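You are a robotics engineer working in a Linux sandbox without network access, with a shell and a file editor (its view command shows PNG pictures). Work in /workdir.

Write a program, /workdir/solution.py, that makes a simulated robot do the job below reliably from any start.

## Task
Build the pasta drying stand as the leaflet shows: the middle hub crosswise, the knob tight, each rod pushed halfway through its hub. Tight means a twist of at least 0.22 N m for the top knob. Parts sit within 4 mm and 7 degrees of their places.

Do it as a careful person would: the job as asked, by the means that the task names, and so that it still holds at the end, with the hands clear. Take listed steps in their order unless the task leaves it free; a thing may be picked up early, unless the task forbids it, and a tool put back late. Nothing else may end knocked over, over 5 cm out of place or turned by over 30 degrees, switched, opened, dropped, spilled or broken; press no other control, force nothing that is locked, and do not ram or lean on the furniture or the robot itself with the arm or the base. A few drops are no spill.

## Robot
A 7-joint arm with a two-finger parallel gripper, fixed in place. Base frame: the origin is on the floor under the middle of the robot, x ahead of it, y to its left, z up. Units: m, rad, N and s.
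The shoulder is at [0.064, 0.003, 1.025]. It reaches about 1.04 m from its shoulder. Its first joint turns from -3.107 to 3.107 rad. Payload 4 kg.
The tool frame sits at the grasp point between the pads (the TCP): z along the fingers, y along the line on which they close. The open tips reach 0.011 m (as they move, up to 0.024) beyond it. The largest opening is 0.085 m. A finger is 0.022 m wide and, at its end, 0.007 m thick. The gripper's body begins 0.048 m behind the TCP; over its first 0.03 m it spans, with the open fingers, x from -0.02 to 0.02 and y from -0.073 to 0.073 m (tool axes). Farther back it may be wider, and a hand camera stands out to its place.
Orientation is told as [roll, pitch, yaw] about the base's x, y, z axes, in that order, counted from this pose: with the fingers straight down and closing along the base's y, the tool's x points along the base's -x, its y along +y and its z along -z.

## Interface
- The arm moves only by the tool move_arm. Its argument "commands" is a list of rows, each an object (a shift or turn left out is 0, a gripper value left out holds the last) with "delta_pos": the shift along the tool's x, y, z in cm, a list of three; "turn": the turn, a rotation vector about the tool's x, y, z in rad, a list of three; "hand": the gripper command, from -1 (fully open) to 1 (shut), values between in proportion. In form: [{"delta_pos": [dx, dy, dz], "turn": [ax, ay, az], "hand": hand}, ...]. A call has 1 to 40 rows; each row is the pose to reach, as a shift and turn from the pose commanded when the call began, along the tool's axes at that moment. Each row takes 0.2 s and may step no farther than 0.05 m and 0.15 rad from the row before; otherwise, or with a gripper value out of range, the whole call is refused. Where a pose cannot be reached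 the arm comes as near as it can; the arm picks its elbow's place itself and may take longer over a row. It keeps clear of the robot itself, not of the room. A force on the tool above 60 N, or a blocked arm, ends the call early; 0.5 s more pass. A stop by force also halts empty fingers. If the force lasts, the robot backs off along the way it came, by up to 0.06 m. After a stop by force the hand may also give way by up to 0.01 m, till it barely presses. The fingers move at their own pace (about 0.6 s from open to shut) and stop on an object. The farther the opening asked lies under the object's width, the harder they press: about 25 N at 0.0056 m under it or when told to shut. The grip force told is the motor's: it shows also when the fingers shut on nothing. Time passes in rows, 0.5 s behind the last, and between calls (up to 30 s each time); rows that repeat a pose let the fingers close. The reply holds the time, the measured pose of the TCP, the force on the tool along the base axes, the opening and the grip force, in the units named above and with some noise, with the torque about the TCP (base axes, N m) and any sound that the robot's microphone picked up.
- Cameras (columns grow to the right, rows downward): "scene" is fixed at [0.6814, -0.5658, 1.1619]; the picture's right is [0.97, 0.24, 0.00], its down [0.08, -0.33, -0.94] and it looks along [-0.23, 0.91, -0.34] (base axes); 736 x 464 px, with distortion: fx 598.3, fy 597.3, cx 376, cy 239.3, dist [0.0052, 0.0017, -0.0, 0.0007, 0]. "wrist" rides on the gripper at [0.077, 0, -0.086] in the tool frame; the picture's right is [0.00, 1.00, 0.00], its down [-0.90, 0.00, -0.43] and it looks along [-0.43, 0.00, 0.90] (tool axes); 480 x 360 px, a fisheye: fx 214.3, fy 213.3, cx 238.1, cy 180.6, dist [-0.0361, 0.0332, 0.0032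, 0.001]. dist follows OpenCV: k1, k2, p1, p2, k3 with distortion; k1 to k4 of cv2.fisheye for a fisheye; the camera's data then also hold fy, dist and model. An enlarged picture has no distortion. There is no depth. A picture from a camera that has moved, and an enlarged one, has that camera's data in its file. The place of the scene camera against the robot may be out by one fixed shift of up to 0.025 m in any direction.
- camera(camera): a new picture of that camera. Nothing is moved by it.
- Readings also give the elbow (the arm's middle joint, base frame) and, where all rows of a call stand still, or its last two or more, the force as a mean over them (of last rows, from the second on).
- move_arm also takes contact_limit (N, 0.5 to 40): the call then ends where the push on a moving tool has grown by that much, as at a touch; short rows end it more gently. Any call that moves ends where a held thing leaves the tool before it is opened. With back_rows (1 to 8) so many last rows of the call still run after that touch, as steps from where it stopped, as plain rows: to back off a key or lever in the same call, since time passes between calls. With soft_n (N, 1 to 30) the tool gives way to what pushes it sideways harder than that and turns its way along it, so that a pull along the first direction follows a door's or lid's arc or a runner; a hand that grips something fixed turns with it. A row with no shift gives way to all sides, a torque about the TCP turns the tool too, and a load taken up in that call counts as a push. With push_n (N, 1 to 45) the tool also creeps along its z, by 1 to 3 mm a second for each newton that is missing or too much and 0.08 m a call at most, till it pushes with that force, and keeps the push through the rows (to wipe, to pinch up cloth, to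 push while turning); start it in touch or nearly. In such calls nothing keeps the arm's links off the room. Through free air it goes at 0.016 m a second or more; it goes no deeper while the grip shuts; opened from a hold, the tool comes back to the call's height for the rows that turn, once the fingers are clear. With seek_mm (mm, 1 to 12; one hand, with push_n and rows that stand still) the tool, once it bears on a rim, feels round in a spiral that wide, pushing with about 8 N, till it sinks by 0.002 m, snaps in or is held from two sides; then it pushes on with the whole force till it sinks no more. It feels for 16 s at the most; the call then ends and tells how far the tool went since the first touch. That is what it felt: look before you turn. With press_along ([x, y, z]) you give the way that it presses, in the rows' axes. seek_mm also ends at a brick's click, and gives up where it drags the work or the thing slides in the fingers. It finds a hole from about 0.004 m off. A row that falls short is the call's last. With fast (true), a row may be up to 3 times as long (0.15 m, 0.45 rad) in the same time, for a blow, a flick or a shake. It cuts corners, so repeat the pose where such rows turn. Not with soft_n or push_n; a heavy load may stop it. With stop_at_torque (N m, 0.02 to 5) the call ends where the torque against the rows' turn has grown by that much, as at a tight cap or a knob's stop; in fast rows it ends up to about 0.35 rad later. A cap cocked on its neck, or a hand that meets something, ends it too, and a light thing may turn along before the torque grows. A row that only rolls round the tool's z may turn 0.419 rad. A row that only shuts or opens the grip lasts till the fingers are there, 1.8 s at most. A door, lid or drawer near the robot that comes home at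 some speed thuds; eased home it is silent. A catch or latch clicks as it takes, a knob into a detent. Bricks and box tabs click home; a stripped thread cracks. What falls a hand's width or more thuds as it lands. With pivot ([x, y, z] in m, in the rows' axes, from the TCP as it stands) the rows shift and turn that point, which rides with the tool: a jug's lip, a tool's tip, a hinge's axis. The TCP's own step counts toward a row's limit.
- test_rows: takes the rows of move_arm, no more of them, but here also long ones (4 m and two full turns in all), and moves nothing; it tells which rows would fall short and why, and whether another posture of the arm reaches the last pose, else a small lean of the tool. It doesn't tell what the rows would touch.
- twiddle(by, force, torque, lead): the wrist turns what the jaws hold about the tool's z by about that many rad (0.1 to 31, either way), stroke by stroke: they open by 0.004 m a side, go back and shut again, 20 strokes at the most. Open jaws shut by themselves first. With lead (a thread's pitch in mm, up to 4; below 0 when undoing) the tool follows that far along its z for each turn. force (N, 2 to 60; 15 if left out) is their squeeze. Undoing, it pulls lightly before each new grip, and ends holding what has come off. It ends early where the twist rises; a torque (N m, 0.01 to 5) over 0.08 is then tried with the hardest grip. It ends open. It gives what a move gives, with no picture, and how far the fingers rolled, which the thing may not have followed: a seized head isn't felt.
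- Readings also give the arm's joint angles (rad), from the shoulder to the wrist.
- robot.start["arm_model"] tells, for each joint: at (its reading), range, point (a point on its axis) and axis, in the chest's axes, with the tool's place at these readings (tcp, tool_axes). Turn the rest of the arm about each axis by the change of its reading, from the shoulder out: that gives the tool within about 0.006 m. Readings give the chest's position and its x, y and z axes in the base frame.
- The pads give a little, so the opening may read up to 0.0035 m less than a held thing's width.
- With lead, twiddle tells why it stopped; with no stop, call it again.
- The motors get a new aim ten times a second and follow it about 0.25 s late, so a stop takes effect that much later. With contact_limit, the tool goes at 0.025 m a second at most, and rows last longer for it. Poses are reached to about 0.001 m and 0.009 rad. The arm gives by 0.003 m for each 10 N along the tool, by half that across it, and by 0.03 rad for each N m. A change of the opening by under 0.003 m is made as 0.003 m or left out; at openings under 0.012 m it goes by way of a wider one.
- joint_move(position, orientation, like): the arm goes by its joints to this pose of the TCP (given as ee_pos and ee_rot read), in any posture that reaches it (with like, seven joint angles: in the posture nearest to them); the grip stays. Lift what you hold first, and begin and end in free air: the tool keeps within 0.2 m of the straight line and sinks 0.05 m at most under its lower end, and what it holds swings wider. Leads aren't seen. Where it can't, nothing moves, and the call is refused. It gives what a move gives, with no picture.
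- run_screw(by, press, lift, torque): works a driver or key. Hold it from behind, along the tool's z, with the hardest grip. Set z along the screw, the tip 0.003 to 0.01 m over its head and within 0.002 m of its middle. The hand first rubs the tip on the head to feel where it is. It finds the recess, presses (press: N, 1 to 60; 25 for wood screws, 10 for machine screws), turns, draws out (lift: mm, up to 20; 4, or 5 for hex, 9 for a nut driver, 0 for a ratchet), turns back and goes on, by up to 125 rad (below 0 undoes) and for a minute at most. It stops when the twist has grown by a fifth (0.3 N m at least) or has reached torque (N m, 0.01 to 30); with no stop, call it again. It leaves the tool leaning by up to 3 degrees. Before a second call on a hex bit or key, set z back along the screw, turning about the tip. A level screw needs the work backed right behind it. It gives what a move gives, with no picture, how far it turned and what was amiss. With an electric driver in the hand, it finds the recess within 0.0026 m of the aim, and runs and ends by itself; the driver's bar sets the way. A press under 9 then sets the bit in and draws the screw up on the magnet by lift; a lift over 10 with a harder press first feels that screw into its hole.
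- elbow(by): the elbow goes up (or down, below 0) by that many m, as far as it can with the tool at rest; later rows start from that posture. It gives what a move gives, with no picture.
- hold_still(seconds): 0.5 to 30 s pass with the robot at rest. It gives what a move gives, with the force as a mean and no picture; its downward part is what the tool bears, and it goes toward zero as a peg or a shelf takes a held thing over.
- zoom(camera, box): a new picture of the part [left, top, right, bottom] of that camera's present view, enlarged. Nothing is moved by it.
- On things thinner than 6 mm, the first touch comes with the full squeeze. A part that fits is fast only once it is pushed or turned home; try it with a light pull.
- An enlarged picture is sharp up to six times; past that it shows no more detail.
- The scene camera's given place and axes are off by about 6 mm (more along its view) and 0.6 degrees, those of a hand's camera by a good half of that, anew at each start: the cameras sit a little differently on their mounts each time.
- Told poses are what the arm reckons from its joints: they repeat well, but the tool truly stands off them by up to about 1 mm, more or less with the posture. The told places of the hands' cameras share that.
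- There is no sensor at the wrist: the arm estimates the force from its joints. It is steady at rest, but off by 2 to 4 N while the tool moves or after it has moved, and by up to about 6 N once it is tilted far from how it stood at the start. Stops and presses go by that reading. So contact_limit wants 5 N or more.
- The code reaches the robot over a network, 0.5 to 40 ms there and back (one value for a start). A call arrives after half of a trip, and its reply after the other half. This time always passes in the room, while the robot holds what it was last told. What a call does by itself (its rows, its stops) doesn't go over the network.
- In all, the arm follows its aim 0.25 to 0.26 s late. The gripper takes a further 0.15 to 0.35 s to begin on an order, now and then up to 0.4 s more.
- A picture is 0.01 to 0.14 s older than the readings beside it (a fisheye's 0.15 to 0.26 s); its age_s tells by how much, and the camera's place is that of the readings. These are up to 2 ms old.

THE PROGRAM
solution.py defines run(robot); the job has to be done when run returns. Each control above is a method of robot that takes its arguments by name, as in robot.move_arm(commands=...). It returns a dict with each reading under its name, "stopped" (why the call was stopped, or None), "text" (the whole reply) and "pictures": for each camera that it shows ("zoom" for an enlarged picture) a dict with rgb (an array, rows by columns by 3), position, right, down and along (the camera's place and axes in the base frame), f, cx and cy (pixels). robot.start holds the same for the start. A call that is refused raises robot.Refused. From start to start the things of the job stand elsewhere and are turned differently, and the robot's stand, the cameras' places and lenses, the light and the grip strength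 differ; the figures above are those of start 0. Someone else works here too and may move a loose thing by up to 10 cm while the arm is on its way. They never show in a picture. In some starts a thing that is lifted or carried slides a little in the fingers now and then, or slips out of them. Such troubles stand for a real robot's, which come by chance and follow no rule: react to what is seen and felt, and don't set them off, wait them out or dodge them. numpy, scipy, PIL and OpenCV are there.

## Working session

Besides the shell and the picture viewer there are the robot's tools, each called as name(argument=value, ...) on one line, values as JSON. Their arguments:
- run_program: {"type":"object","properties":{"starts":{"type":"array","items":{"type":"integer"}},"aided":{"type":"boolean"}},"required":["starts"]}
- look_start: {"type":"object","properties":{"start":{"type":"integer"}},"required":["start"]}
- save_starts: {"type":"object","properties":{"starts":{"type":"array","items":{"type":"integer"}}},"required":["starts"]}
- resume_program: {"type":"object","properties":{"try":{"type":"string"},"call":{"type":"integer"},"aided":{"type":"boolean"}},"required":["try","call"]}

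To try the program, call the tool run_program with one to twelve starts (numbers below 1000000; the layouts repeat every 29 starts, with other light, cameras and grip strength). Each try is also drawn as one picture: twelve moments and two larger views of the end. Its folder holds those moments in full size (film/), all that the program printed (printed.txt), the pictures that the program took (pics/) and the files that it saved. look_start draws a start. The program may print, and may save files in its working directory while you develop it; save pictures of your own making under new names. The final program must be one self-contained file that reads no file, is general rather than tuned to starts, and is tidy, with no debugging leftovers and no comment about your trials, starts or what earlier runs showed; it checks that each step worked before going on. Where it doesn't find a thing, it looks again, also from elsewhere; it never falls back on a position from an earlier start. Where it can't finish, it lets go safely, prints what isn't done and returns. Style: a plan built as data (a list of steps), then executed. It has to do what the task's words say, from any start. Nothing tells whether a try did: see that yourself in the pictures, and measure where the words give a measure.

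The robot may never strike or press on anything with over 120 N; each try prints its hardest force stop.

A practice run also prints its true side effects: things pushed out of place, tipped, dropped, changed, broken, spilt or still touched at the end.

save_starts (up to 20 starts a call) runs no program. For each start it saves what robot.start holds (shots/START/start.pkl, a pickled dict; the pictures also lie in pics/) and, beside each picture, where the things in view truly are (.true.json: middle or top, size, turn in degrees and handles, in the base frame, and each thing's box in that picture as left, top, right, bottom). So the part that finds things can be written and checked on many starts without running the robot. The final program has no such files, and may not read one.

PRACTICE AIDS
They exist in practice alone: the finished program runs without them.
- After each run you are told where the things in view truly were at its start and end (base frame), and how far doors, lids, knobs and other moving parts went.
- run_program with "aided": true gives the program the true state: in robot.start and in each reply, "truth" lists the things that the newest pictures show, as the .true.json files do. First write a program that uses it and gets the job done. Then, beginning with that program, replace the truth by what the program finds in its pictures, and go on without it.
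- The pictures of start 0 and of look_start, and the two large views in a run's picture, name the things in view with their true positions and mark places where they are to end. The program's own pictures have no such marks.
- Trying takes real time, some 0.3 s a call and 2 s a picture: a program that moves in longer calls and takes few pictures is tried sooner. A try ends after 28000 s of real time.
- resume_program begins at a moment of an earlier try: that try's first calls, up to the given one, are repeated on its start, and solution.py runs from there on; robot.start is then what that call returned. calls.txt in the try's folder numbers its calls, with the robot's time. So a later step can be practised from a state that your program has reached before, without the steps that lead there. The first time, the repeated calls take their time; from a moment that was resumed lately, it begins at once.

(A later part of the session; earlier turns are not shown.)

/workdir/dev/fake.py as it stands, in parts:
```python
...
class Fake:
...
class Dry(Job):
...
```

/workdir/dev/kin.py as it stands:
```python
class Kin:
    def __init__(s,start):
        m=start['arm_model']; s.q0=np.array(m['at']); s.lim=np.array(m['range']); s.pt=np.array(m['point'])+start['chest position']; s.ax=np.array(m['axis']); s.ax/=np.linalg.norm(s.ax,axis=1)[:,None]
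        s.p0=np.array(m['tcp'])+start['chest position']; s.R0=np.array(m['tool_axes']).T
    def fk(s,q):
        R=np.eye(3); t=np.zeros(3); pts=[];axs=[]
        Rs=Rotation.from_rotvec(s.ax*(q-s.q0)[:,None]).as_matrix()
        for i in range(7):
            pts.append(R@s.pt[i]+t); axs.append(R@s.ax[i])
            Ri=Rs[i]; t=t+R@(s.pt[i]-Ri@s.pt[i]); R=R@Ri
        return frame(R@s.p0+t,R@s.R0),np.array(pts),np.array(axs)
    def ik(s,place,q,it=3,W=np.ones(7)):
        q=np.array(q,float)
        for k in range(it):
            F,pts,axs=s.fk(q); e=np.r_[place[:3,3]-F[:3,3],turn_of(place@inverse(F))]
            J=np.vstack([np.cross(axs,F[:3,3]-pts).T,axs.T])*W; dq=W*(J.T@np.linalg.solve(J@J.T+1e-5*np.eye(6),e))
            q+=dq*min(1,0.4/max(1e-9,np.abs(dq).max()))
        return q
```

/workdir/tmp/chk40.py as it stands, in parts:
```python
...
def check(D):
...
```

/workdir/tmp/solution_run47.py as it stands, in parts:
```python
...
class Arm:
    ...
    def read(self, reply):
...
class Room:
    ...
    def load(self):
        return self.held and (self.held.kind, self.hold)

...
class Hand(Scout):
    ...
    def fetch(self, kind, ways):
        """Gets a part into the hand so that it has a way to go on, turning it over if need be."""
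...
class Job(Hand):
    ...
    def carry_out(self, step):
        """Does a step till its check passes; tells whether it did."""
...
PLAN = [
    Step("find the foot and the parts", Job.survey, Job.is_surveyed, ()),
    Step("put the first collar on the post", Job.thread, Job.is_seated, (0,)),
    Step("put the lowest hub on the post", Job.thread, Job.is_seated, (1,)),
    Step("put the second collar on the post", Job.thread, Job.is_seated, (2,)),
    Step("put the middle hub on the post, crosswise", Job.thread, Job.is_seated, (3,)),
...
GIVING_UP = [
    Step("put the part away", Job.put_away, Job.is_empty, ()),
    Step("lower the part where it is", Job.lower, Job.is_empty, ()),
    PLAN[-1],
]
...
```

run_program(starts=[1052,1053,1054,1055,1056,1057,1058,1059,1060,1061,1062,1063])

```text
start 1052: the program ran to its end; ended at 1399 s after 788 calls; force stops 0; side effects: none; picture: runs/047_start1052/film.png
truly, at the start (base frame, m): marble foot middle [0.43, 0.257, 0.89], turned -29.0 degrees; collar middle [0.285, 0.534, 0.77], turned -32.0 degrees; hub middle [0.091, 0.408, 0.766], turned 54.0 degrees; collar middle [0.317, 0.339, 0.77], turned 139.0 degrees; hub middle [0.18, 0.484, 0.766], turned -46.0 degrees; collar middle [0.361, 0.593, 0.753], turned 28.0 degrees; hub middle [0.204, 0.566, 0.766], turned -88.0 degrees; drying rod middle [0.518, 0.168, 0.771], turned -45.0 degrees; drying rod middle [0.544, 0.141, 0.771], turned -45.0 degrees; drying rod middle [0.571, 0.115, 0.771], turned -45.0 degrees; drying rod middle [0.597, 0.089, 0.771], turned -45.0 degrees; drying rod middle [0.623, 0.063, 0.771], turned -45.0 degrees; drying rod middle [0.649, 0.037, 0.771], turned -45.0 degrees; top knob middle [0.277, 0.199,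 0.769], turned -78.0 degrees; pasta board middle [0.392, 0.293, 0.756], turned -45.0 degrees; pasta stand leaflet middle [0.575, 0.476, 0.873], turned -45.0 degrees
truly, at the end (base frame, m): marble foot middle [0.43, 0.257, 0.89], turned -29.0 degrees; collar middle [0.43, 0.258, 0.84], turned -28.0 degrees; hub middle [0.43, 0.257, 1.0], turned -29.0 degrees; collar middle [0.43, 0.258, 0.904], turned 61.0 degrees; hub middle [0.43, 0.257, 0.872], turned -28.0 degrees; collar middle [0.43, 0.257, 0.968], turned -29.0 degrees; hub middle [0.43, 0.258, 0.936], turned -119.0 degrees; drying rod middle [0.413, 0.267, 0.871], turned -28.0 degrees; drying rod middle [0.448, 0.248, 0.871], turned -27.0 degrees; drying rod middle [0.439, 0.276, 0.935], turned -119.0 degrees; drying rod middle [0.42, 0.241, 0.935], turned -119.0 degrees; drying rod middle [0.448, 0.248, 0.999], turned -29.0 degrees; drying rod middle [0.413, 0.267, 0.999], turned -28.0 degrees; top knob middle [0.43, 0.257, 1.031], turned -114.0 degrees; pasta board middle [0.392, 0.293, 0.756], turned -45.0 degrees
put the third collar on the post: the part slipped out of the fingers
push the first rod of the top hub halfway through: the rod has slid too far in the fingers
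The stand is built.

start 1053: the program ran to its end; ended at 1193 s after 703 calls; force stops 0; side effects: none; picture: runs/047_start1053/film.png
truly, at the start (base frame, m): marble foot middle [0.426, 0.361, 0.89], turned -145.0 degrees; collar middle [0.235, 0.604, 0.77], turned -31.0 degrees; hub middle [0.102, 0.503, 0.766], turned -40.0 degrees; collar middle [0.328, 0.595, 0.77], turned -114.0 degrees; hub middle [0.221, 0.513, 0.766], turned 62.0 degrees; collar middle [0.299, 0.666, 0.77], turned 45.0 degrees; hub middle [0.19, 0.706, 0.766], turned -54.0 degrees; drying rod middle [0.504, 0.251, 0.771], turned -45.0 degrees; drying rod middle [0.53, 0.224, 0.771], turned -45.0 degrees; drying rod middle [0.557, 0.198, 0.771], turned -45.0 degrees; drying rod middle [0.583, 0.172, 0.771], turned -45.0 degrees; drying rod middle [0.609, 0.146, 0.771], turned -45.0 degrees; drying rod middle [0.635, 0.12, 0.771], turned -45.0 degrees; top knob middle [0.15, 0.428, 0.769], turned 97.0 degrees; pasta board middle [0.378, 0.376, 0.756], turned -45.0 degrees
truly, at the end (base frame, m): marble foot middle [0.426, 0.361, 0.89], turned -145.0 degrees; collar middle [0.425, 0.361, 0.968], turned -55.0 degrees; hub middle [0.426, 0.36, 0.936], turned -145.0 degrees; collar middle [0.426, 0.361, 0.84], turned -145.0 degrees; hub middle [0.427, 0.361, 0.872], turned 125.0 degrees; collar middle [0.426, 0.36, 0.904], turned 33.0 degrees; hub middle [0.426, 0.361, 1.0], turned -55.0 degrees; drying rod middle [0.415, 0.377, 0.871], turned -55.0 degrees; drying rod middle [0.438, 0.344, 0.871], turned -56.0 degrees; drying rod middle [0.442, 0.371, 0.935], turned 35.0 degrees; drying rod middle [0.409, 0.348, 0.935], turned 35.0 degrees; drying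 rod middle [0.414, 0.377, 0.999], turned -55.0 degrees; drying rod middle [0.438, 0.345, 0.999], turned -56.0 degrees; top knob middle [0.426, 0.361, 1.031], turned 68.0 degrees; pasta board middle [0.378, 0.376, 0.756], turned -45.0 degrees
The stand is built.

start 1054: the program ran to its end; ended at 1245 s after 709 calls; force stops 0; side effects: none; picture: runs/047_start1054/film.png
truly, at the start (base frame, m): marble foot middle [0.327, 0.515, 0.89], turned 46.0 degrees; collar middle [0.289, 0.392, 0.77], turned 155.0 degrees; hub middle [0.081, 0.527, 0.766], turned -40.0 degrees; collar middle [0.26, 0.616, 0.77], turned -159.0 degrees; hub middle [0.145, 0.59, 0.766], turned -46.0 degrees; collar middle [0.537, 0.388, 0.77], turned -100.0 degrees; hub middle [0.16, 0.701, 0.766], turned 22.0 degrees; drying rod middle [0.483, 0.274, 0.771], turned -45.0 degrees; drying rod middle [0.509, 0.247, 0.771], turned -45.0 degrees; drying rod middle [0.535, 0.221, 0.771], turned -45.0 degrees; drying rod middle [0.561, 0.195, 0.771], turned -45.0 degrees; drying rod middle [0.588, 0.169, 0.771], turned -45.0 degrees; drying rod middle [0.614, 0.143, 0.771], turned -45.0 degrees; top knob middle [0.184, 0.39, 0.769], turned 160.0 degrees; pasta board middle [0.357, 0.4, 0.756], turned -45.0 degrees; pasta stand leaflet middle [0.54, 0.582, 0.873], turned -45.0 degrees
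truly, at the end (base frame, m): marble foot middle [0.327, 0.515, 0.89], turned 46.0 degrees; collar middle [0.327, 0.515, 0.84], turned 138.0 degrees; hub middle [0.327, 0.515, 0.936], turned -134.0 degrees; collar middle [0.327, 0.514, 0.968], turned -134.0 degrees; hub middle [0.327, 0.515, 0.872], turned -41.0 degrees; collar middle [0.327, 0.514, 0.904], turned -45.0 degrees; hub middle [0.327, 0.515, 1.0], turned 135.0 degrees; drying rod middle [0.311, 0.528, 0.871], turned -40.0 degrees; drying rod middle [0.342, 0.502, 0.871], turned -41.0 degrees; drying rod middle [0.342, 0.529, 0.935], turned 46.0 degrees; drying rod middle [0.313, 0.5, 0.935], turned 46.0 degrees; drying rod middle [0.312, 0.529, 0.999], turned -44.0 degrees; drying rod middle [0.34, 0.5, 0.999], turned -46.0 degrees; top knob middle [0.327, 0.515, 1.031], turned 112.0 degrees; pasta board middle [0.357, 0.4, 0.756], turned -45.0 degrees
push the second rod of the top hub halfway through: the rod has slid too far in the fingers
The stand is built.

start 1055: the program ran to its end; ended at 1400 s after 790 calls; force stops 0; side effects: none; picture: runs/047_start1055/film.png
truly, at the start (base frame, m): marble foot middle [0.349, 0.434, 0.89], turned -135.0 degrees; collar middle [0.325, 0.765, 0.77], turned 83.0 degrees; hub middle [0.161, 0.585, 0.766], turned -40.0 degrees; collar middle [0.13, 0.66, 0.77], turned -18.0 degrees; hub middle [0.225, 0.648, 0.766], turned -46.0 degrees; collar middle [0.301, 0.547, 0.77], turned -84.0 degrees; hub middle [0.177, 0.73, 0.766], turned 52.0 degrees; drying rod middle [0.561, 0.329, 0.771], turned -45.0 degrees; drying rod middle [0.587, 0.302, 0.771], turned -45.0 degrees; drying rod middle [0.613, 0.276, 0.771], turned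 -45.0 degrees; drying rod middle [0.639, 0.25, 0.771], turned -45.0 degrees; drying rod middle [0.665, 0.223, 0.771], turned -45.0 degrees; drying rod middle [0.691, 0.197, 0.771], turned -45.0 degrees; top knob middle [0.41, 0.287, 0.769], turned -149.0 degrees
truly, at the end (base frame, m): marble foot middle [0.35, 0.433, 0.89], turned -135.0 degrees; collar middle [0.35, 0.433, 0.904], turned 45.0 degrees; hub middle [0.349, 0.434, 0.872], turned -45.0 degrees; collar middle [0.35, 0.434, 0.968], turned -135.0 degrees; hub middle [0.35, 0.434, 1.0], turned -46.0 degrees; collar middle [0.349, 0.434, 0.84], turned -135.0 degrees; hub middle [0.35, 0.433, 0.936], turned 46.0 degrees; drying rod middle [0.335, 0.447, 0.871], turned -45.0 degrees; drying rod middle [0.363, 0.419, 0.871], turned -45.0 degrees; drying rod middle [0.364, 0.448, 0.935], turned 45.0 degrees; drying rod middle [0.337, 0.419, 0.935], turned 46.0 degrees; drying rod middle [0.335, 0.447, 0.999], turned -45.0 degrees; drying rod middle [0.364, 0.419, 0.999], turned -46.0 degrees; top knob middle [0.35, 0.433, 1.031], turned 163.0 degrees
put the second collar on the post: the part slipped out of the fingers
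put the third collar on the post: the part slipped out of the fingers
The stand is built.

start 1056: the program ran to its end; ended at 1172 s after 690 calls; force stops 0; side effects: none; picture: runs/047_start1056/film.png
truly, at the start (base frame, m): marble foot middle [0.454, 0.451, 0.89], turned 138.0 degrees; collar middle [0.273, 0.434, 0.77], turned -132.0 degrees; hub middle [0.223, 0.527, 0.766], turned -40.0 degrees; collar middle [0.15, 0.569, 0.77], turned 180.0 degrees; hub middle [0.349, 0.622, 0.766], turned -20.0 degrees; collar middle [0.647, 0.366, 0.77], turned -155.0 degrees; hub middle [0.395, 0.686, 0.766], turned -28.0 degrees; drying rod middle [0.624, 0.274, 0.771], turned -45.0 degrees; drying rod middle [0.651, 0.247, 0.771], turned -45.0 degrees; drying rod middle [0.677, 0.221, 0.771], turned -45.0 degrees; drying rod middle [0.703, 0.195, 0.771], turned -45.0 degrees; drying rod middle [0.729, 0.169, 0.771], turned -45.0 degrees; drying rod middle [0.755, 0.143, 0.771], turned -45.0 degrees; top knob middle [0.374, 0.357, 0.769], turned -148.0 degrees
truly, at the end (base frame, m): marble foot middle [0.454, 0.451, 0.89], turned 138.0 degrees; collar middle [0.454, 0.451, 0.904], turned -131.0 degrees; hub middle [0.454, 0.451, 0.872], turned -41.0 degrees; collar middle [0.453, 0.451, 0.968], turned 138.0 degrees; hub middle [0.454, 0.452, 0.936], turned 49.0 degrees; collar middle [0.454, 0.451, 0.84], turned -132.0 degrees; hub middle [0.454, 0.451, 1.0], turned -42.0 degrees; drying rod middle [0.438, 0.463, 0.871], turned -41.0 degrees; drying rod middle [0.468, 0.436, 0.871], turned -42.0 degrees; drying rod middle [0.442, 0.437, 0.935], turned 48.0 degrees; drying rod middle [0.469, 0.466, 0.935], turned 49.0 degrees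; drying rod middle [0.44, 0.465, 0.999], turned -42.0 degrees; drying rod middle [0.469, 0.437, 0.999], turned -43.0 degrees; top knob middle [0.454, 0.451, 1.031], turned 160.0 degrees
The stand is built.

start 1057: the program ran to its end; ended at 1151 s after 673 calls; force stops 0; side effects: none; picture: runs/047_start1057/film.png
truly, at the start (base frame, m): marble foot middle [0.417, 0.555, 0.89], turned -36.0 degrees; collar middle [0.231, 0.57, 0.77], turned 125.0 degrees; hub middle [0.108, 0.637, 0.766], turned -40.0 degrees; collar middle [0.268, 0.523, 0.77], turned -43.0 degrees; hub middle [0.207, 0.712, 0.766], turned 113.0 degrees; collar middle [0.242, 0.64, 0.77], turned -47.0 degrees; hub middle [0.239, 0.796, 0.766], turned 163.0 degrees; drying rod middle [0.509, 0.383, 0.771], turned -45.0 degrees; drying rod middle [0.535, 0.357, 0.771], turned -45.0 degrees; drying rod middle [0.561, 0.331, 0.771], turned -45.0 degrees; drying rod middle [0.587, 0.304, 0.771], turned -45.0 degrees; drying rod middle [0.613, 0.278, 0.771], turned -45.0 degrees; drying rod middle [0.639, 0.252, 0.771], turned -45.0 degrees; top knob middle [0.256, 0.464, 0.769], turned 112.0 degrees; pasta board middle [0.383, 0.509, 0.756], turned -45.0 degrees; pasta stand leaflet middle [0.575, 0.689, 0.873], turned -45.0 degrees
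truly, at the end (base frame, m): marble foot middle [0.416, 0.555, 0.89], turned -36.0 degrees; collar middle [0.416, 0.555, 0.84], turned 56.0 degrees; hub middle [0.416, 0.555, 0.936], turned -123.0 degrees; collar middle [0.416, 0.555, 0.904], turned -33.0 degrees; hub middle [0.416, 0.555, 0.872], turned 147.0 degrees; collar middle [0.417, 0.555, 0.968], turned -36.0 degrees; hub middle [0.416, 0.556, 1.0], turned 144.0 degrees; drying rod middle [0.399, 0.566, 0.871], turned -33.0 degrees; drying rod middle [0.432, 0.544, 0.871], turned -34.0 degrees; drying rod middle [0.426, 0.572, 0.935], turned 57.0 degrees; drying rod middle [0.405, 0.539, 0.935], turned 57.0 degrees; drying rod middle [0.399, 0.567, 0.999], turned -35.0 degrees; drying rod middle [0.432, 0.543, 0.999], turned -36.0 degrees; top knob middle [0.416, 0.555, 1.031], turned 106.0 degrees
The stand is built.

start 1058: the program ran to its end; ended at 1191 s after 697 calls; force stops 0; side effects: none; picture: runs/047_start1058/film.png
truly, at the start (base frame, m): marble foot middle [0.375, 0.433, 0.89], turned 137.0 degrees; collar middle [0.201, 0.499, 0.77], turned -19.0 degrees; hub middle [0.025, 0.53, 0.766], turned 45.0 degrees; collar middle [0.105, 0.543, 0.77], turned 129.0 degrees; hub middle [0.141, 0.626, 0.766], turned 133.0 degrees; collar middle [0.168, 0.558, 0.77], turned -64.0 degrees; hub middle [0.211, 0.722, 0.766], turned 155.0 degrees; drying rod middle [0.448, 0.309, 0.771], turned -45.0 degrees; drying rod middle [0.474, 0.283, 0.771], turned -45.0 degrees; drying rod middle [0.5, 0.257, 0.771], turned -45.0 degrees; drying rod middle [0.526, 0.231, 0.771], turned -45.0 degrees; drying rod middle [0.552, 0.204, 0.771], turned -45.0 degrees; drying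 rod middle [0.578, 0.178, 0.771], turned -45.0 degrees; top knob middle [-0.017, 0.593, 0.769], turned -96.0 degrees
truly, at the end (base frame, m): marble foot middle [0.375, 0.433, 0.89], turned 137.0 degrees; collar middle [0.375, 0.434, 0.84], turned -43.0 degrees; hub middle [0.375, 0.434, 1.0], turned -43.0 degrees; collar middle [0.375, 0.433, 0.968], turned 137.0 degrees; hub middle [0.375, 0.434, 0.872], turned 137.0 degrees; collar middle [0.376, 0.433, 0.904], turned -43.0 degrees; hub middle [0.376, 0.433, 0.936], turned 45.0 degrees; drying rod middle [0.36, 0.448, 0.871], turned -42.0 degrees; drying rod middle [0.389, 0.42, 0.871], turned -43.0 degrees; drying rod middle [0.391, 0.447, 0.935], turned 45.0 degrees; drying rod middle [0.362, 0.42, 0.935], turned 45.0 degrees; drying rod middle [0.39, 0.42, 0.999], turned -43.0 degrees; drying rod middle [0.36, 0.448, 0.999], turned -43.0 degrees; top knob middle [0.375, 0.433, 1.031], turned -144.0 degrees; pasta board middle [0.322, 0.435, 0.756], turned -45.0 degrees
The stand is built.

start 1059: the program ran to its end; ended at 1217 s after 724 calls; force stops 0; side effects: none; picture: runs/047_start1059/film.png
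truly, at the start (base frame, m): marble foot middle [0.438, 0.39, 0.89], turned 125.0 degrees; collar middle [0.398, 0.196, 0.77], turned 169.0 degrees; hub middle [0.164, 0.437, 0.766], turned -40.0 degrees; collar middle [0.266, 0.28, 0.77], turned -96.0 degrees; hub middle [0.227, 0.501, 0.766], turned -46.0 degrees; collar middle [0.21, 0.619, 0.77], turned -127.0 degrees; hub middle [0.319, 0.643, 0.766], turned -63.0 degrees; drying rod middle [0.565, 0.183, 0.771], turned -45.0 degrees; drying rod middle [0.591, 0.157, 0.771], turned -45.0 degrees; drying rod middle [0.617, 0.131, 0.771], turned -45.0 degrees; drying rod middle [0.643, 0.104, 0.771], turned -45.0 degrees; drying rod middle [0.669, 0.078, 0.771], turned -45.0 degrees; drying rod middle [0.695, 0.052, 0.771], turned -45.0 degrees; top knob middle [0.343, 0.242, 0.769], turned 135.0 degrees; pasta board middle [0.439, 0.309, 0.756], turned -45.0 degrees; pasta stand leaflet middle [0.611, 0.512, 0.873], turned -45.0 degrees
truly, at the end (base frame, m): marble foot middle [0.438, 0.39, 0.89], turned 125.0 degrees; collar middle [0.438, 0.39, 0.84], turned 125.0 degrees; hub middle [0.438, 0.391, 0.936], turned -146.0 degrees; collar middle [0.438, 0.391, 0.968], turned -55.0 degrees; hub middle [0.438, 0.39, 0.872], turned -53.0 degrees; collar middle [0.438, 0.39, 0.904], turned -146.0 degrees; hub middle [0.438, 0.39, 1.0], turned -55.0 degrees; drying rod middle [0.426, 0.406, 0.871], turned -53.0 degrees; drying rod middle [0.451, 0.375, 0.871], turned -53.0 degrees; drying rod middle [0.455, 0.401, 0.935], turned 34.0 degrees; drying rod middle [0.421, 0.38, 0.935], turned 35.0 degrees; drying rod middle [0.426, 0.407, 0.999], turned -55.0 degrees; drying rod middle [0.449, 0.374, 0.999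], turned -55.0 degrees; top knob middle [0.438, 0.39, 1.031], turned 78.0 degrees; pasta board middle [0.439, 0.309, 0.756], turned -45.0 degrees
The stand is built.

start 1060: the program ran to its end; ended at 1299 s after 751 calls; force stops 0; side effects: none; picture: runs/047_start1060/film.png
truly, at the start (base frame, m): marble foot middle [0.405, 0.432, 0.89], turned 116.0 degrees; collar middle [0.315, 0.589, 0.77], turned 69.0 degrees; hub middle [0.102, 0.571, 0.766], turned -40.0 degrees; collar middle [0.277, 0.68, 0.77], turned 127.0 degrees; hub middle [0.166, 0.635, 0.766], turned -46.0 degrees; collar middle [0.272, 0.734, 0.77], turned -33.0 degrees; hub middle [0.172, 0.726, 0.766], turned -81.0 degrees; drying rod middle [0.502, 0.316, 0.771], turned -45.0 degrees; drying rod middle [0.528, 0.29, 0.771], turned -45.0 degrees; drying rod middle [0.554, 0.263, 0.771], turned -45.0 degrees; drying rod middle [0.58, 0.237, 0.771], turned -45.0 degrees; drying rod middle [0.607, 0.211, 0.771], turned -45.0 degrees; drying rod middle [0.633, 0.184, 0.771], turned -45.0 degrees; top knob middle [0.31, 0.297, 0.769], turned -177.0 degrees; pasta board middle [0.377, 0.443, 0.756], turned -45.0 degrees
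truly, at the end (base frame, m): marble foot middle [0.405, 0.432, 0.89], turned 116.0 degrees; collar middle [0.405, 0.432, 0.84], turned 27.0 degrees; hub middle [0.405, 0.432, 0.872], turned -67.0 degrees; collar middle [0.406, 0.433, 0.904], turned 116.0 degrees; hub middle [0.406, 0.433, 0.936], turned -153.0 degrees; collar middle [0.405, 0.432, 0.968], turned -63.0 degrees; hub middle [0.405, 0.433, 1.0], turned -64.0 degrees; drying rod middle [0.397, 0.451, 0.871], turned -67.0 degrees; drying rod middle [0.414, 0.414, 0.871], turned -67.0 degrees; drying rod middle [0.423, 0.442, 0.935], turned 27.0 degrees; drying rod middle [0.387, 0.424, 0.935], turned 27.0 degrees; drying rod middle [0.396, 0.451, 0.999], turned -64.0 degrees; drying rod middle [0.414, 0.415, 0.999], turned -64.0 degrees; top knob middle [0.405, 0.432, 1.031], turned 157.0 degrees; pasta board middle [0.377, 0.443, 0.756], turned -45.0 degrees
put the second collar on the post: the fingers did not close on the part
push the first rod of the middle hub halfway through: the rod has slid too far in the fingers
The stand is built.

start 1061: the program ran to its end; ended at 1222 s after 717 calls; force stops 0; side effects: none; picture: runs/047_start1061/film.png
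truly, at the start (base frame, m): marble foot middle [0.559, 0.339, 0.89], turned 142.0 degrees; collar middle [0.352, 0.276, 0.77], turned -16.0 degrees; hub middle [0.228, 0.445, 0.766], turned -40.0 degrees; collar middle [0.459, 0.453, 0.77], turned 9.0 degrees; hub middle [0.291, 0.509, 0.766], turned -46.0 degrees; collar middle [0.441, 0.552, 0.77], turned -58.0 degrees; hub middle [0.317, 0.605, 0.766], turned -72.0 degrees; drying rod middle [0.631, 0.194, 0.771], turned -45.0 degrees; drying rod middle [0.657, 0.168, 0.771], turned -45.0 degrees; drying rod middle [0.684, 0.142, 0.771], turned -45.0 degrees; drying rod middle [0.71, 0.116, 0.771], turned -45.0 degrees; drying rod middle [0.736, 0.09, 0.771], turned -45.0 degrees; drying rod middle [0.763, 0.064, 0.771], turned -45.0 degrees; top knob middle [0.319, 0.379, 0.769], turned 118.0 degrees
truly, at the end (base frame, m): marble foot middle [0.559, 0.339, 0.89], turned 142.0 degrees; collar middle [0.559, 0.339, 0.904], turned -37.0 degrees; hub middle [0.559, 0.339, 0.936], turned 53.0 degrees; collar middle [0.558, 0.338, 0.84], turned -37.0 degrees; hub middle [0.559, 0.339, 0.872], turned 143.0 degrees; collar middle [0.559, 0.339, 0.968], turned -127.0 degrees; hub middle [0.559, 0.338, 1.0], turned 143.0 degrees; drying rod middle [0.574, 0.326, 0.871], turned -38.0 degrees; drying rod middle [0.542, 0.351, 0.871], turned -37.0 degrees; drying rod middle [0.547, 0.324, 0.935], turned -127.0 degrees; drying rod middle [0.572, 0.356, 0.935], turned -127.0 degrees; drying rod middle [0.575, 0.326, 0.999], turned -37.0 degrees; drying rod middle [0.542, 0.35, 0.999], turned -36.0 degrees; top knob middle [0.559, 0.339, 1.031], turned 73.0 degrees; pasta board middle [0.504, 0.319, 0.756], turned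 -45.0 degrees
The stand is built.

start 1062: the program ran to its end; ended at 1257 s after 736 calls; force stops 0; side effects: none; picture: runs/047_start1062/film.png
truly, at the start (base frame, m): marble foot middle [0.455, 0.448, 0.89], turned -154.0 degrees; collar middle [0.314, 0.563, 0.77], turned -81.0 degrees; hub middle [0.152, 0.598, 0.766], turned -40.0 degrees; collar middle [0.284, 0.711, 0.77], turned -102.0 degrees; hub middle [0.216, 0.661, 0.766], turned -46.0 degrees; collar middle [0.156, 0.711, 0.77], turned 100.0 degrees; hub middle [0.262, 0.815, 0.766], turned 121.0 degrees; drying rod middle [0.554, 0.344, 0.771], turned -45.0 degrees; drying rod middle [0.58, 0.318, 0.771], turned -45.0 degrees; drying rod middle [0.606, 0.292, 0.771], turned -45.0 degrees; drying rod middle [0.632, 0.266, 0.771], turned -45.0 degrees; drying rod middle [0.658, 0.24, 0.771], turned -45.0 degrees; drying rod middle [0.684, 0.214, 0.771], turned -45.0 degrees; top knob middle [0.285, 0.411, 0.769], turned 34.0 degrees; pasta board middle [0.428, 0.47, 0.756], turned -45.0 degrees
truly, at the end (base frame, m): marble foot middle [0.456, 0.448, 0.89], turned -154.0 degrees; collar middle [0.456, 0.448, 0.84], turned -68.0 degrees; hub middle [0.456, 0.448, 0.872], turned -68.0 degrees; collar middle [0.455, 0.448, 0.904], turned -155.0 degrees; hub middle [0.455, 0.448, 0.936], turned -154.0 degrees; collar middle [0.455, 0.447, 0.968], turned 116.0 degrees; hub middle [0.456, 0.448, 1.0], turned 115.0 degrees; drying rod middle [0.449, 0.466, 0.871], turned -68.0 degrees; drying rod middle [0.463, 0.429, 0.871], turned -69.0 degrees; drying rod middle [0.474, 0.456, 0.935], turned 26.0 degrees; drying rod middle [0.438, 0.437, 0.935], turned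 26.0 degrees; drying rod middle [0.448, 0.466, 0.999], turned -64.0 degrees; drying rod middle [0.463, 0.429, 0.999], turned -65.0 degrees; top knob middle [0.456, 0.448, 1.031], turned -2.0 degrees
The stand is built.

start 1063: the program ran to its end; ended at 1254 s after 738 calls; force stops 0; side effects: none; picture: runs/047_start1063/film.png
truly, at the start (base frame, m): marble foot middle [0.496, 0.315, 0.89], turned 147.0 degrees; collar middle [0.496, 0.497, 0.77], turned 168.0 degrees; hub middle [0.146, 0.476, 0.766], turned 165.0 degrees; collar middle [0.323, 0.301, 0.77], turned -135.0 degrees; hub middle [0.353, 0.614, 0.766], turned -80.0 degrees; collar middle [0.24, 0.668, 0.77], turned 146.0 degrees; hub middle [0.288, 0.704, 0.766], turned -46.0 degrees; drying rod middle [0.589, 0.238, 0.771], turned -45.0 degrees; drying rod middle [0.615, 0.212, 0.771], turned -45.0 degrees; drying rod middle [0.641, 0.186, 0.771], turned -45.0 degrees; drying rod middle [0.668, 0.16, 0.771], turned -45.0 degrees; drying rod middle [0.694, 0.134, 0.771], turned -45.0 degrees; drying rod middle [0.72, 0.107, 0.771], turned -45.0 degrees; top knob middle [0.275, 0.35, 0.769], turned 163.0 degrees
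truly, at the end (base frame, m): marble foot middle [0.496, 0.315, 0.89], turned 147.0 degrees; collar middle [0.496, 0.315, 0.904], turned 147.0 degrees; hub middle [0.496, 0.315, 0.936], turned -123.0 degrees; collar middle [0.496, 0.315, 0.84], turned 147.0 degrees; hub middle [0.496, 0.315, 0.872], turned 147.0 degrees; collar middle [0.495, 0.315, 0.968], turned 148.0 degrees; hub middle [0.495, 0.315, 1.0], turned 147.0 degrees; drying rod middle [0.512, 0.303, 0.871], turned -33.0 degrees; drying rod middle [0.479, 0.325, 0.871], turned -33.0 degrees; drying rod middle [0.485, 0.299, 0.935], turned -123.0 degrees; drying rod middle [0.505, 0.333, 0.935], turned -122.0 degrees; drying rod middle [0.513, 0.304, 0.999], turned -33.0 degrees; drying rod middle [0.478, 0.326, 0.999], turned -33.0 degrees; top knob middle [0.496, 0.315, 1.031], turned 120.0 degrees; pasta board middle [0.463, 0.364, 0.756], turned -45.0 degrees
The stand is built.
```

```bash
cd /workdir && cat > tmp/chk47.py <<'EOF'
import sys; sys.path.insert(0,'/workdir/tmp')
from chk40 import check
D = {
1052: ((.43,.257,-29), "c .43 .258 .84 -28;h .43 .257 1.0 -29;c .43 .258 .904 61;h .43 .257 .872 -28;c .43 .257 .968 -29;h .43 .258 .936 -119;r .413 .267 .871 -28;r .448 .248 .871 -27;r .439 .276 .935 -119;r .42 .241 .935 -119;r .448 .248 .999 -29;r .413 .267 .999 -28;k .43 .257 1.031 0"),
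1053: ((.426,.361,-145), "c .425 .361 .968 -55;h .426 .36 .936 -145;c .426 .361 .84 -145;h .427 .361 .872 125;c .426 .36 .904 33;h .426 .361 1.0 -55;r .415 .377 .871 -55;r .438 .344 .871 -56;r .442 .371 .935 35;r .409 .348 .935 35;r .414 .377 .999 -55;r .438 .345 .999 -56;k .426 .361 1.031 0"),
1054: ((.327,.515,46), "c .327 .515 .84 138;h .327 .515 .936 -134;c .327 .514 .968 -134;h .327 .515 .872 -41;c .327 .514 .904 -45;h .327 .515 1.0 135;r .311 .528 .871 -40;r .342 .502 .871 -41;r .342 .529 .935 46;r .313 .5 .935 46;r .312 .529 .999 -44;r .34 .5 .999 -46;k .327 .515 1.031 0"),
1055: ((.35,.433,-135), "c .35 .433 .904 45;h .349 .434 .872 -45;c .35 .434 .968 -135;h .35 .434 1.0 -46;c .349 .434 .84 -135;h .35 .433 .936 46;r .335 .447 .871 -45;r .363 .419 .871 -45;r .364 .448 .935 45;r .337 .419 .935 46;r .335 .447 .999 -45;r .364 .419 .999 -46;k .35 .433 1.031 0"),
1056: ((.454,.451,138), "c .454 .451 .904 -131;h .454 .451 .872 -41;c .453 .451 .968 138;h .454 .452 .936 49;c .454 .451 .84 -132;h .454 .451 1.0 -42;r .438 .463 .871 -41;r .468 .436 .871 -42;r .442 .437 .935 48;r .469 .466 .935 49;r .44 .465 .999 -42;r .469 .437 .999 -43;k .454 .451 1.031 0"),
1057: ((.416,.555,-36), "c .416 .555 .84 56;h .416 .555 .936 -123;c .416 .555 .904 -33;h .416 .555 .872 147;c .417 .555 .968 -36;h .416 .556 1.0 144;r .399 .566 .871 -33;r .432 .544 .871 -34;r .426 .572 .935 57;r .405 .539 .935 57;r .399 .567 .999 -35;r .432 .543 .999 -36;k .416 .555 1.031 0"),
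1058: ((.375,.433,137), "c .375 .434 .84 -43;h .375 .434 1.0 -43;c .375 .433 .968 137;h .375 .434 .872 137;c .376 .433 .904 -43;h .376 .433 .936 45;r .36 .448 .871 -42;r .389 .42 .871 -43;r .391 .447 .935 45;r .362 .42 .935 45;r .39 .42 .999 -43;r .36 .448 .999 -43;k .375 .433 1.031 0"),
1059: ((.438,.39,125), "c .438 .39 .84 125;h .438 .391 .936 -146;c .438 .391 .968 -55;h .438 .39 .872 -53;c .438 .39 .904 -146;h .438 .39 1.0 -55;r .426 .406 .871 -53;r .451 .375 .871 -53;r .455 .401 .935 34;r .421 .38 .935 35;r .426 .407 .999 -55;r .449 .374 .999 -55;k .438 .39 1.031 0"),
1060: ((.405,.432,116), "c .405 .432 .84 27;h .405 .432 .872 -67;c .406 .433 .904 116;h .406 .433 .936 -153;c .405 .432 .968 -63;h .405 .433 1.0 -64;r .397 .451 .871 -67;r .414 .414 .871 -67;r .423 .442 .935 27;r .387 .424 .935 27;r .396 .451 .999 -64;r .414 .415 .999 -64;k .405 .432 1.031 0"),
1061: ((.559,.339,142), "c .559 .339 .904 -37;h .559 .339 .936 53;c .558 .338 .84 -37;h .559 .339 .872 143;c .559 .339 .968 -127;h .559 .338 1.0 143;r .574 .326 .871 -38;r .542 .351 .871 -37;r .547 .324 .935 -127;r .572 .356 .935 -127;r .575 .326 .999 -37;r .542 .35 .999 -36;k .559 .339 1.031 0"),
1062: ((.456,.448,-154), "c .456 .448 .84 -68;h .456 .448 .872 -68;c .455 .448 .904 -155;h .455 .448 .936 -154;c .455 .447 .968 116;h .456 .448 1.0 115;r .449 .466 .871 -68;r .463 .429 .871 -69;r .474 .456 .935 26;r .438 .437 .935 26;r .448 .466 .999 -64;r .463 .429 .999 -65;k .456 .448 1.031 0"),
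1063: ((.496,.315,147), "c .496 .315 .904 147;h .496 .315 .936 -123;c .496 .315 .84 147;h .496 .315 .872 147;c .495 .315 .968 148;h .495 .315 1.0 147;r .512 .303 .871 -33;r .479 .325 .871 -33;r .485 .299 .935 -123;r .505 .333 .935 -122;r .513 .304 .999 -33;r .478 .326 .999 -33;k .496 .315 1.031 0"),
}
check(D)
EOF
python3 tmp/chk47.py; for s in $(seq 1052 1063); do echo $s twiddles $(grep -c twiddle runs/047_start$s/calls.txt); done | tr '\n' ';'; ls runs/047_start1052 runs/047_start1052/film; md5sum solution.py runs/047_start1052/solution.py
```

```text
1052 13 worst 1.9 mm 2 deg
1053 13 worst 1.9 mm 2 deg
1054 13 worst 2.1 mm 4 deg
1055 13 worst 1.5 mm 1 deg
1056 13 worst 2.1 mm 1 deg
1057 13 worst 2.2 mm 3 deg
1058 13 worst 2.6 mm 2 deg
1059 13 worst 2.3 mm 2 deg
1060 13 worst 1.6 mm 3 deg
1061 13 worst 2.1 mm 2 deg
1062 13 worst 2.4 mm 5 deg
1063 13 worst 2.5 mm 1 deg
1052 twiddles 3;1053 twiddles 3;1054 twiddles 3;1055 twiddles 3;1056 twiddles 3;1057 twiddles 3;1058 twiddles 3;1059 twiddles 3;1060 twiddles 3;1061 twiddles 3;1062 twiddles 3;1063 twiddles 3;runs/047_start1052:
calls.txt
film
film.png
pics
printed.txt
solution.py

runs/047_start1052/film:
00_0s.png
01_39s.png
02_92s.png
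03_131s.png
04_186s.png
05_259s.png
06_405s.png
07_626s.png
08_840s.png
09_988s.png
10_1218s.png
11_1399s.png
fc30ab374a4a98fe9243cea26bb71fdb  solution.py
fc30ab374a4a98fe9243cea26bb71fdb  runs/047_start1052/solution.py
```

View /workdir/runs/047_start1052/film.png

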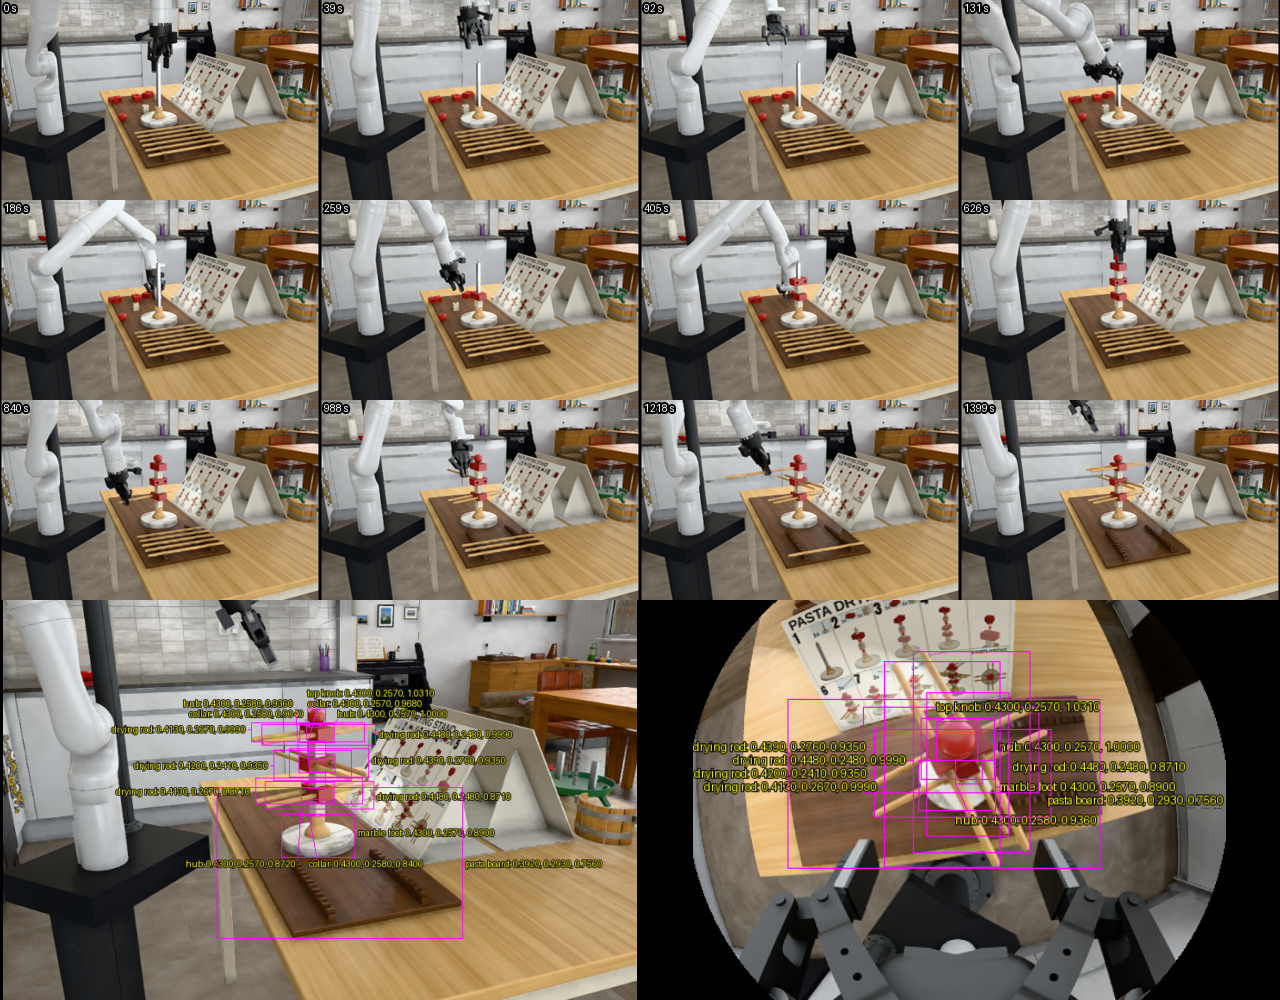

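```bash
cd /workdir && python3 - <<'EOF'
import cv2,glob,numpy as np
ims=[]
for s in range(1052,1064):
    im=cv2.imread(sorted(glob.glob(f'runs/047_start{s}/film/*.png'))[-1]); h,w=im.shape[:2]
    im=cv2.resize(im[:, w//6:w*5//6],(400,380),interpolation=cv2.INTER_AREA); cv2.putText(im,str(s),(5,22),0,0.7,(0,255,255),2); ims.append(im)
cv2.imwrite('tmp/ends47.png',np.vstack([np.hstack(ims[i:i+4]) for i in (0,4,8)]))
EOF
grep -n "#" solution.py | cut -c1-120 | head -40; grep -n "open(\|print(\|import \|truth\|aided" solution.py; awk 'length>100' solution.py | wc -l; python3 -m pyflakes solution.py 2>&1 | head
```

```text
20:# ---------------------------------------------------------------- geometry
112:# ---------------------------------------------------------------- shapes
236:MAST = np.array([-0.102, 0.144, 0.15])  # the robot's own pole, from its shoulder
294:# ---------------------------------------------------------------- the arm
306:        self.barred = []                    # poses that the arm has failed to reach
423:# ---------------------------------------------------------------- fitting shapes to pictures
623:# ---------------------------------------------------------------- searching pictures
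839:# ---------------------------------------------------------------- camera and room
934:        self.tops = []                      # the board and the table
937:        self.rack = []                      # where the rods lay at first
938:        self.held = self.hold = None        # the part in the hand, and its place in the tool frame
1132:# ---------------------------------------------------------------- finding things
1138:CALIBRATION = [(0.6, 0), (0, 0), (0.25, -2.1), (0.25, 0), (0.25, 2.1)]  # leans and wrist turns
1436:# ---------------------------------------------------------------- handling parts
1654:# ---------------------------------------------------------------- the job
1682:        self.begun = {}                     # the levels and holes that a part has been brought to
1684:    # ---- getting ready
1707:    # ---- collars and hubs
1792:    # ---- the knob
1835:    # ---- rods
2001:    # ---- the end
10:import contextlib
11:import itertools
12:from collections import namedtuple
13:from functools import partial
15:import cv2
16:import numpy as np
17:from scipy.spatial.transform import Rotation
2038:                print(f"{step.what}: {trouble}")
2072:            print("Not done: " + "; ".join(left.what for left in PLAN[number:-1] or PLAN[-1:]))
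2074:    print("The stand is built.")
0
python3.13: No module named pyflakes
```

View /workdir/tmp/ends47.png

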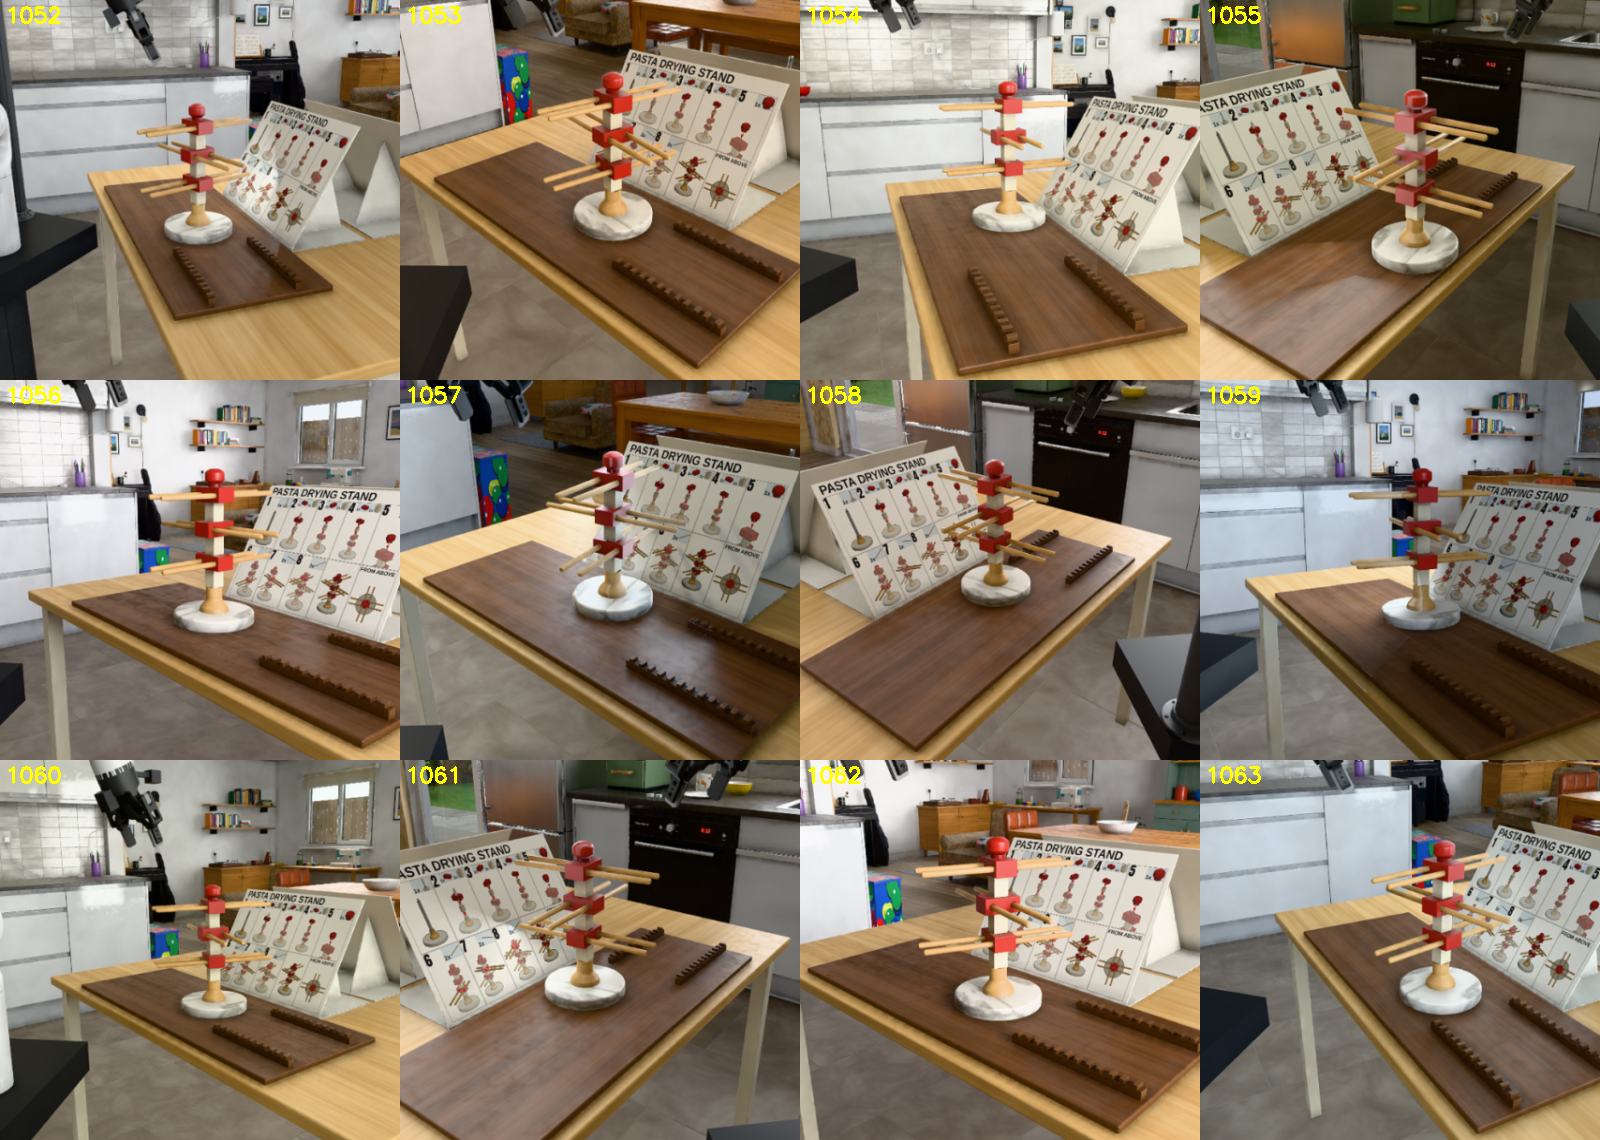

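```bash
cd /workdir && cat > tmp/g1.py <<'EOF'
import sys
__name__='x'
exec(open('/workdir/dev/fake.py').read())
for blocked in (False, True):
    f = Fake(3); j = f.job = Dry(f); j.out = []; j.T = json.load(open('/workdir/shots/3/pics/000_scene.true.json'))['things']
    j.carry_out(PLAN[0]); j.fetch('collar', partial(j.seats, 0))
    if blocked:
        def no(*a): raise NoWay
        j.set_down = no
    print(blocked, [j.carry_out(step) for step in GIVING_UP], j.room.held, round(j.arm.width,3), j.arm.pose[:3])
EOF
python3 tmp/g1.py; md5sum solution.py tmp/solution_run47.py; tail -32 solution.py
```

```text
False [True, True, True] None 0.085 [0.35 0.21 1.15]
put the part away: there is no clear way
put the part away: there is no clear way
True [False, True, True] None 0.085 [0.35 0.21 1.15]
fc30ab374a4a98fe9243cea26bb71fdb  solution.py
fc30ab374a4a98fe9243cea26bb71fdb  tmp/solution_run47.py
Step = namedtuple("Step", "what action check arguments")
PLAN = [
    Step("find the foot and the parts", Job.survey, Job.is_surveyed, ()),
    Step("put the first collar on the post", Job.thread, Job.is_seated, (0,)),
    Step("put the lowest hub on the post", Job.thread, Job.is_seated, (1,)),
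    Step("put the second collar on the post", Job.thread, Job.is_seated, (2,)),
    Step("put the middle hub on the post, crosswise", Job.thread, Job.is_seated, (3,)),
    Step("put the third collar on the post", Job.thread, Job.is_seated, (4,)),
    Step("put the top hub on the post", Job.thread, Job.is_seated, (5,)),
    Step("screw the knob on, tight", Job.screw_knob, Job.is_knob_tight, ()),
    *[Step(f"push the {name} halfway through", Job.fit_rod, Job.is_centred, (level, side, 0.002))
      for name, level, side in HOLES],
    *[Step(f"see that the {name} has stayed put", Job.fit_rod, Job.is_centred, (level, side, 0.003))
      for name, level, side in HOLES],
    Step("draw the hand clear", Job.withdraw, Job.is_clear, ()),
]
GIVING_UP = [
    Step("put the part away", Job.put_away, Job.is_empty, ()),
    Step("lower the part where it is", Job.lower, Job.is_empty, ()),
    PLAN[-1],
]


def run(robot):
    job = Job(robot)
    for number, step in enumerate(PLAN):
        if not job.carry_out(step):
            for last_step in GIVING_UP:
                job.carry_out(last_step)
            print("Not done: " + "; ".join(left.what for left in PLAN[number:-1] or PLAN[-1:]))
            return
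    print("The stand is built.")
```

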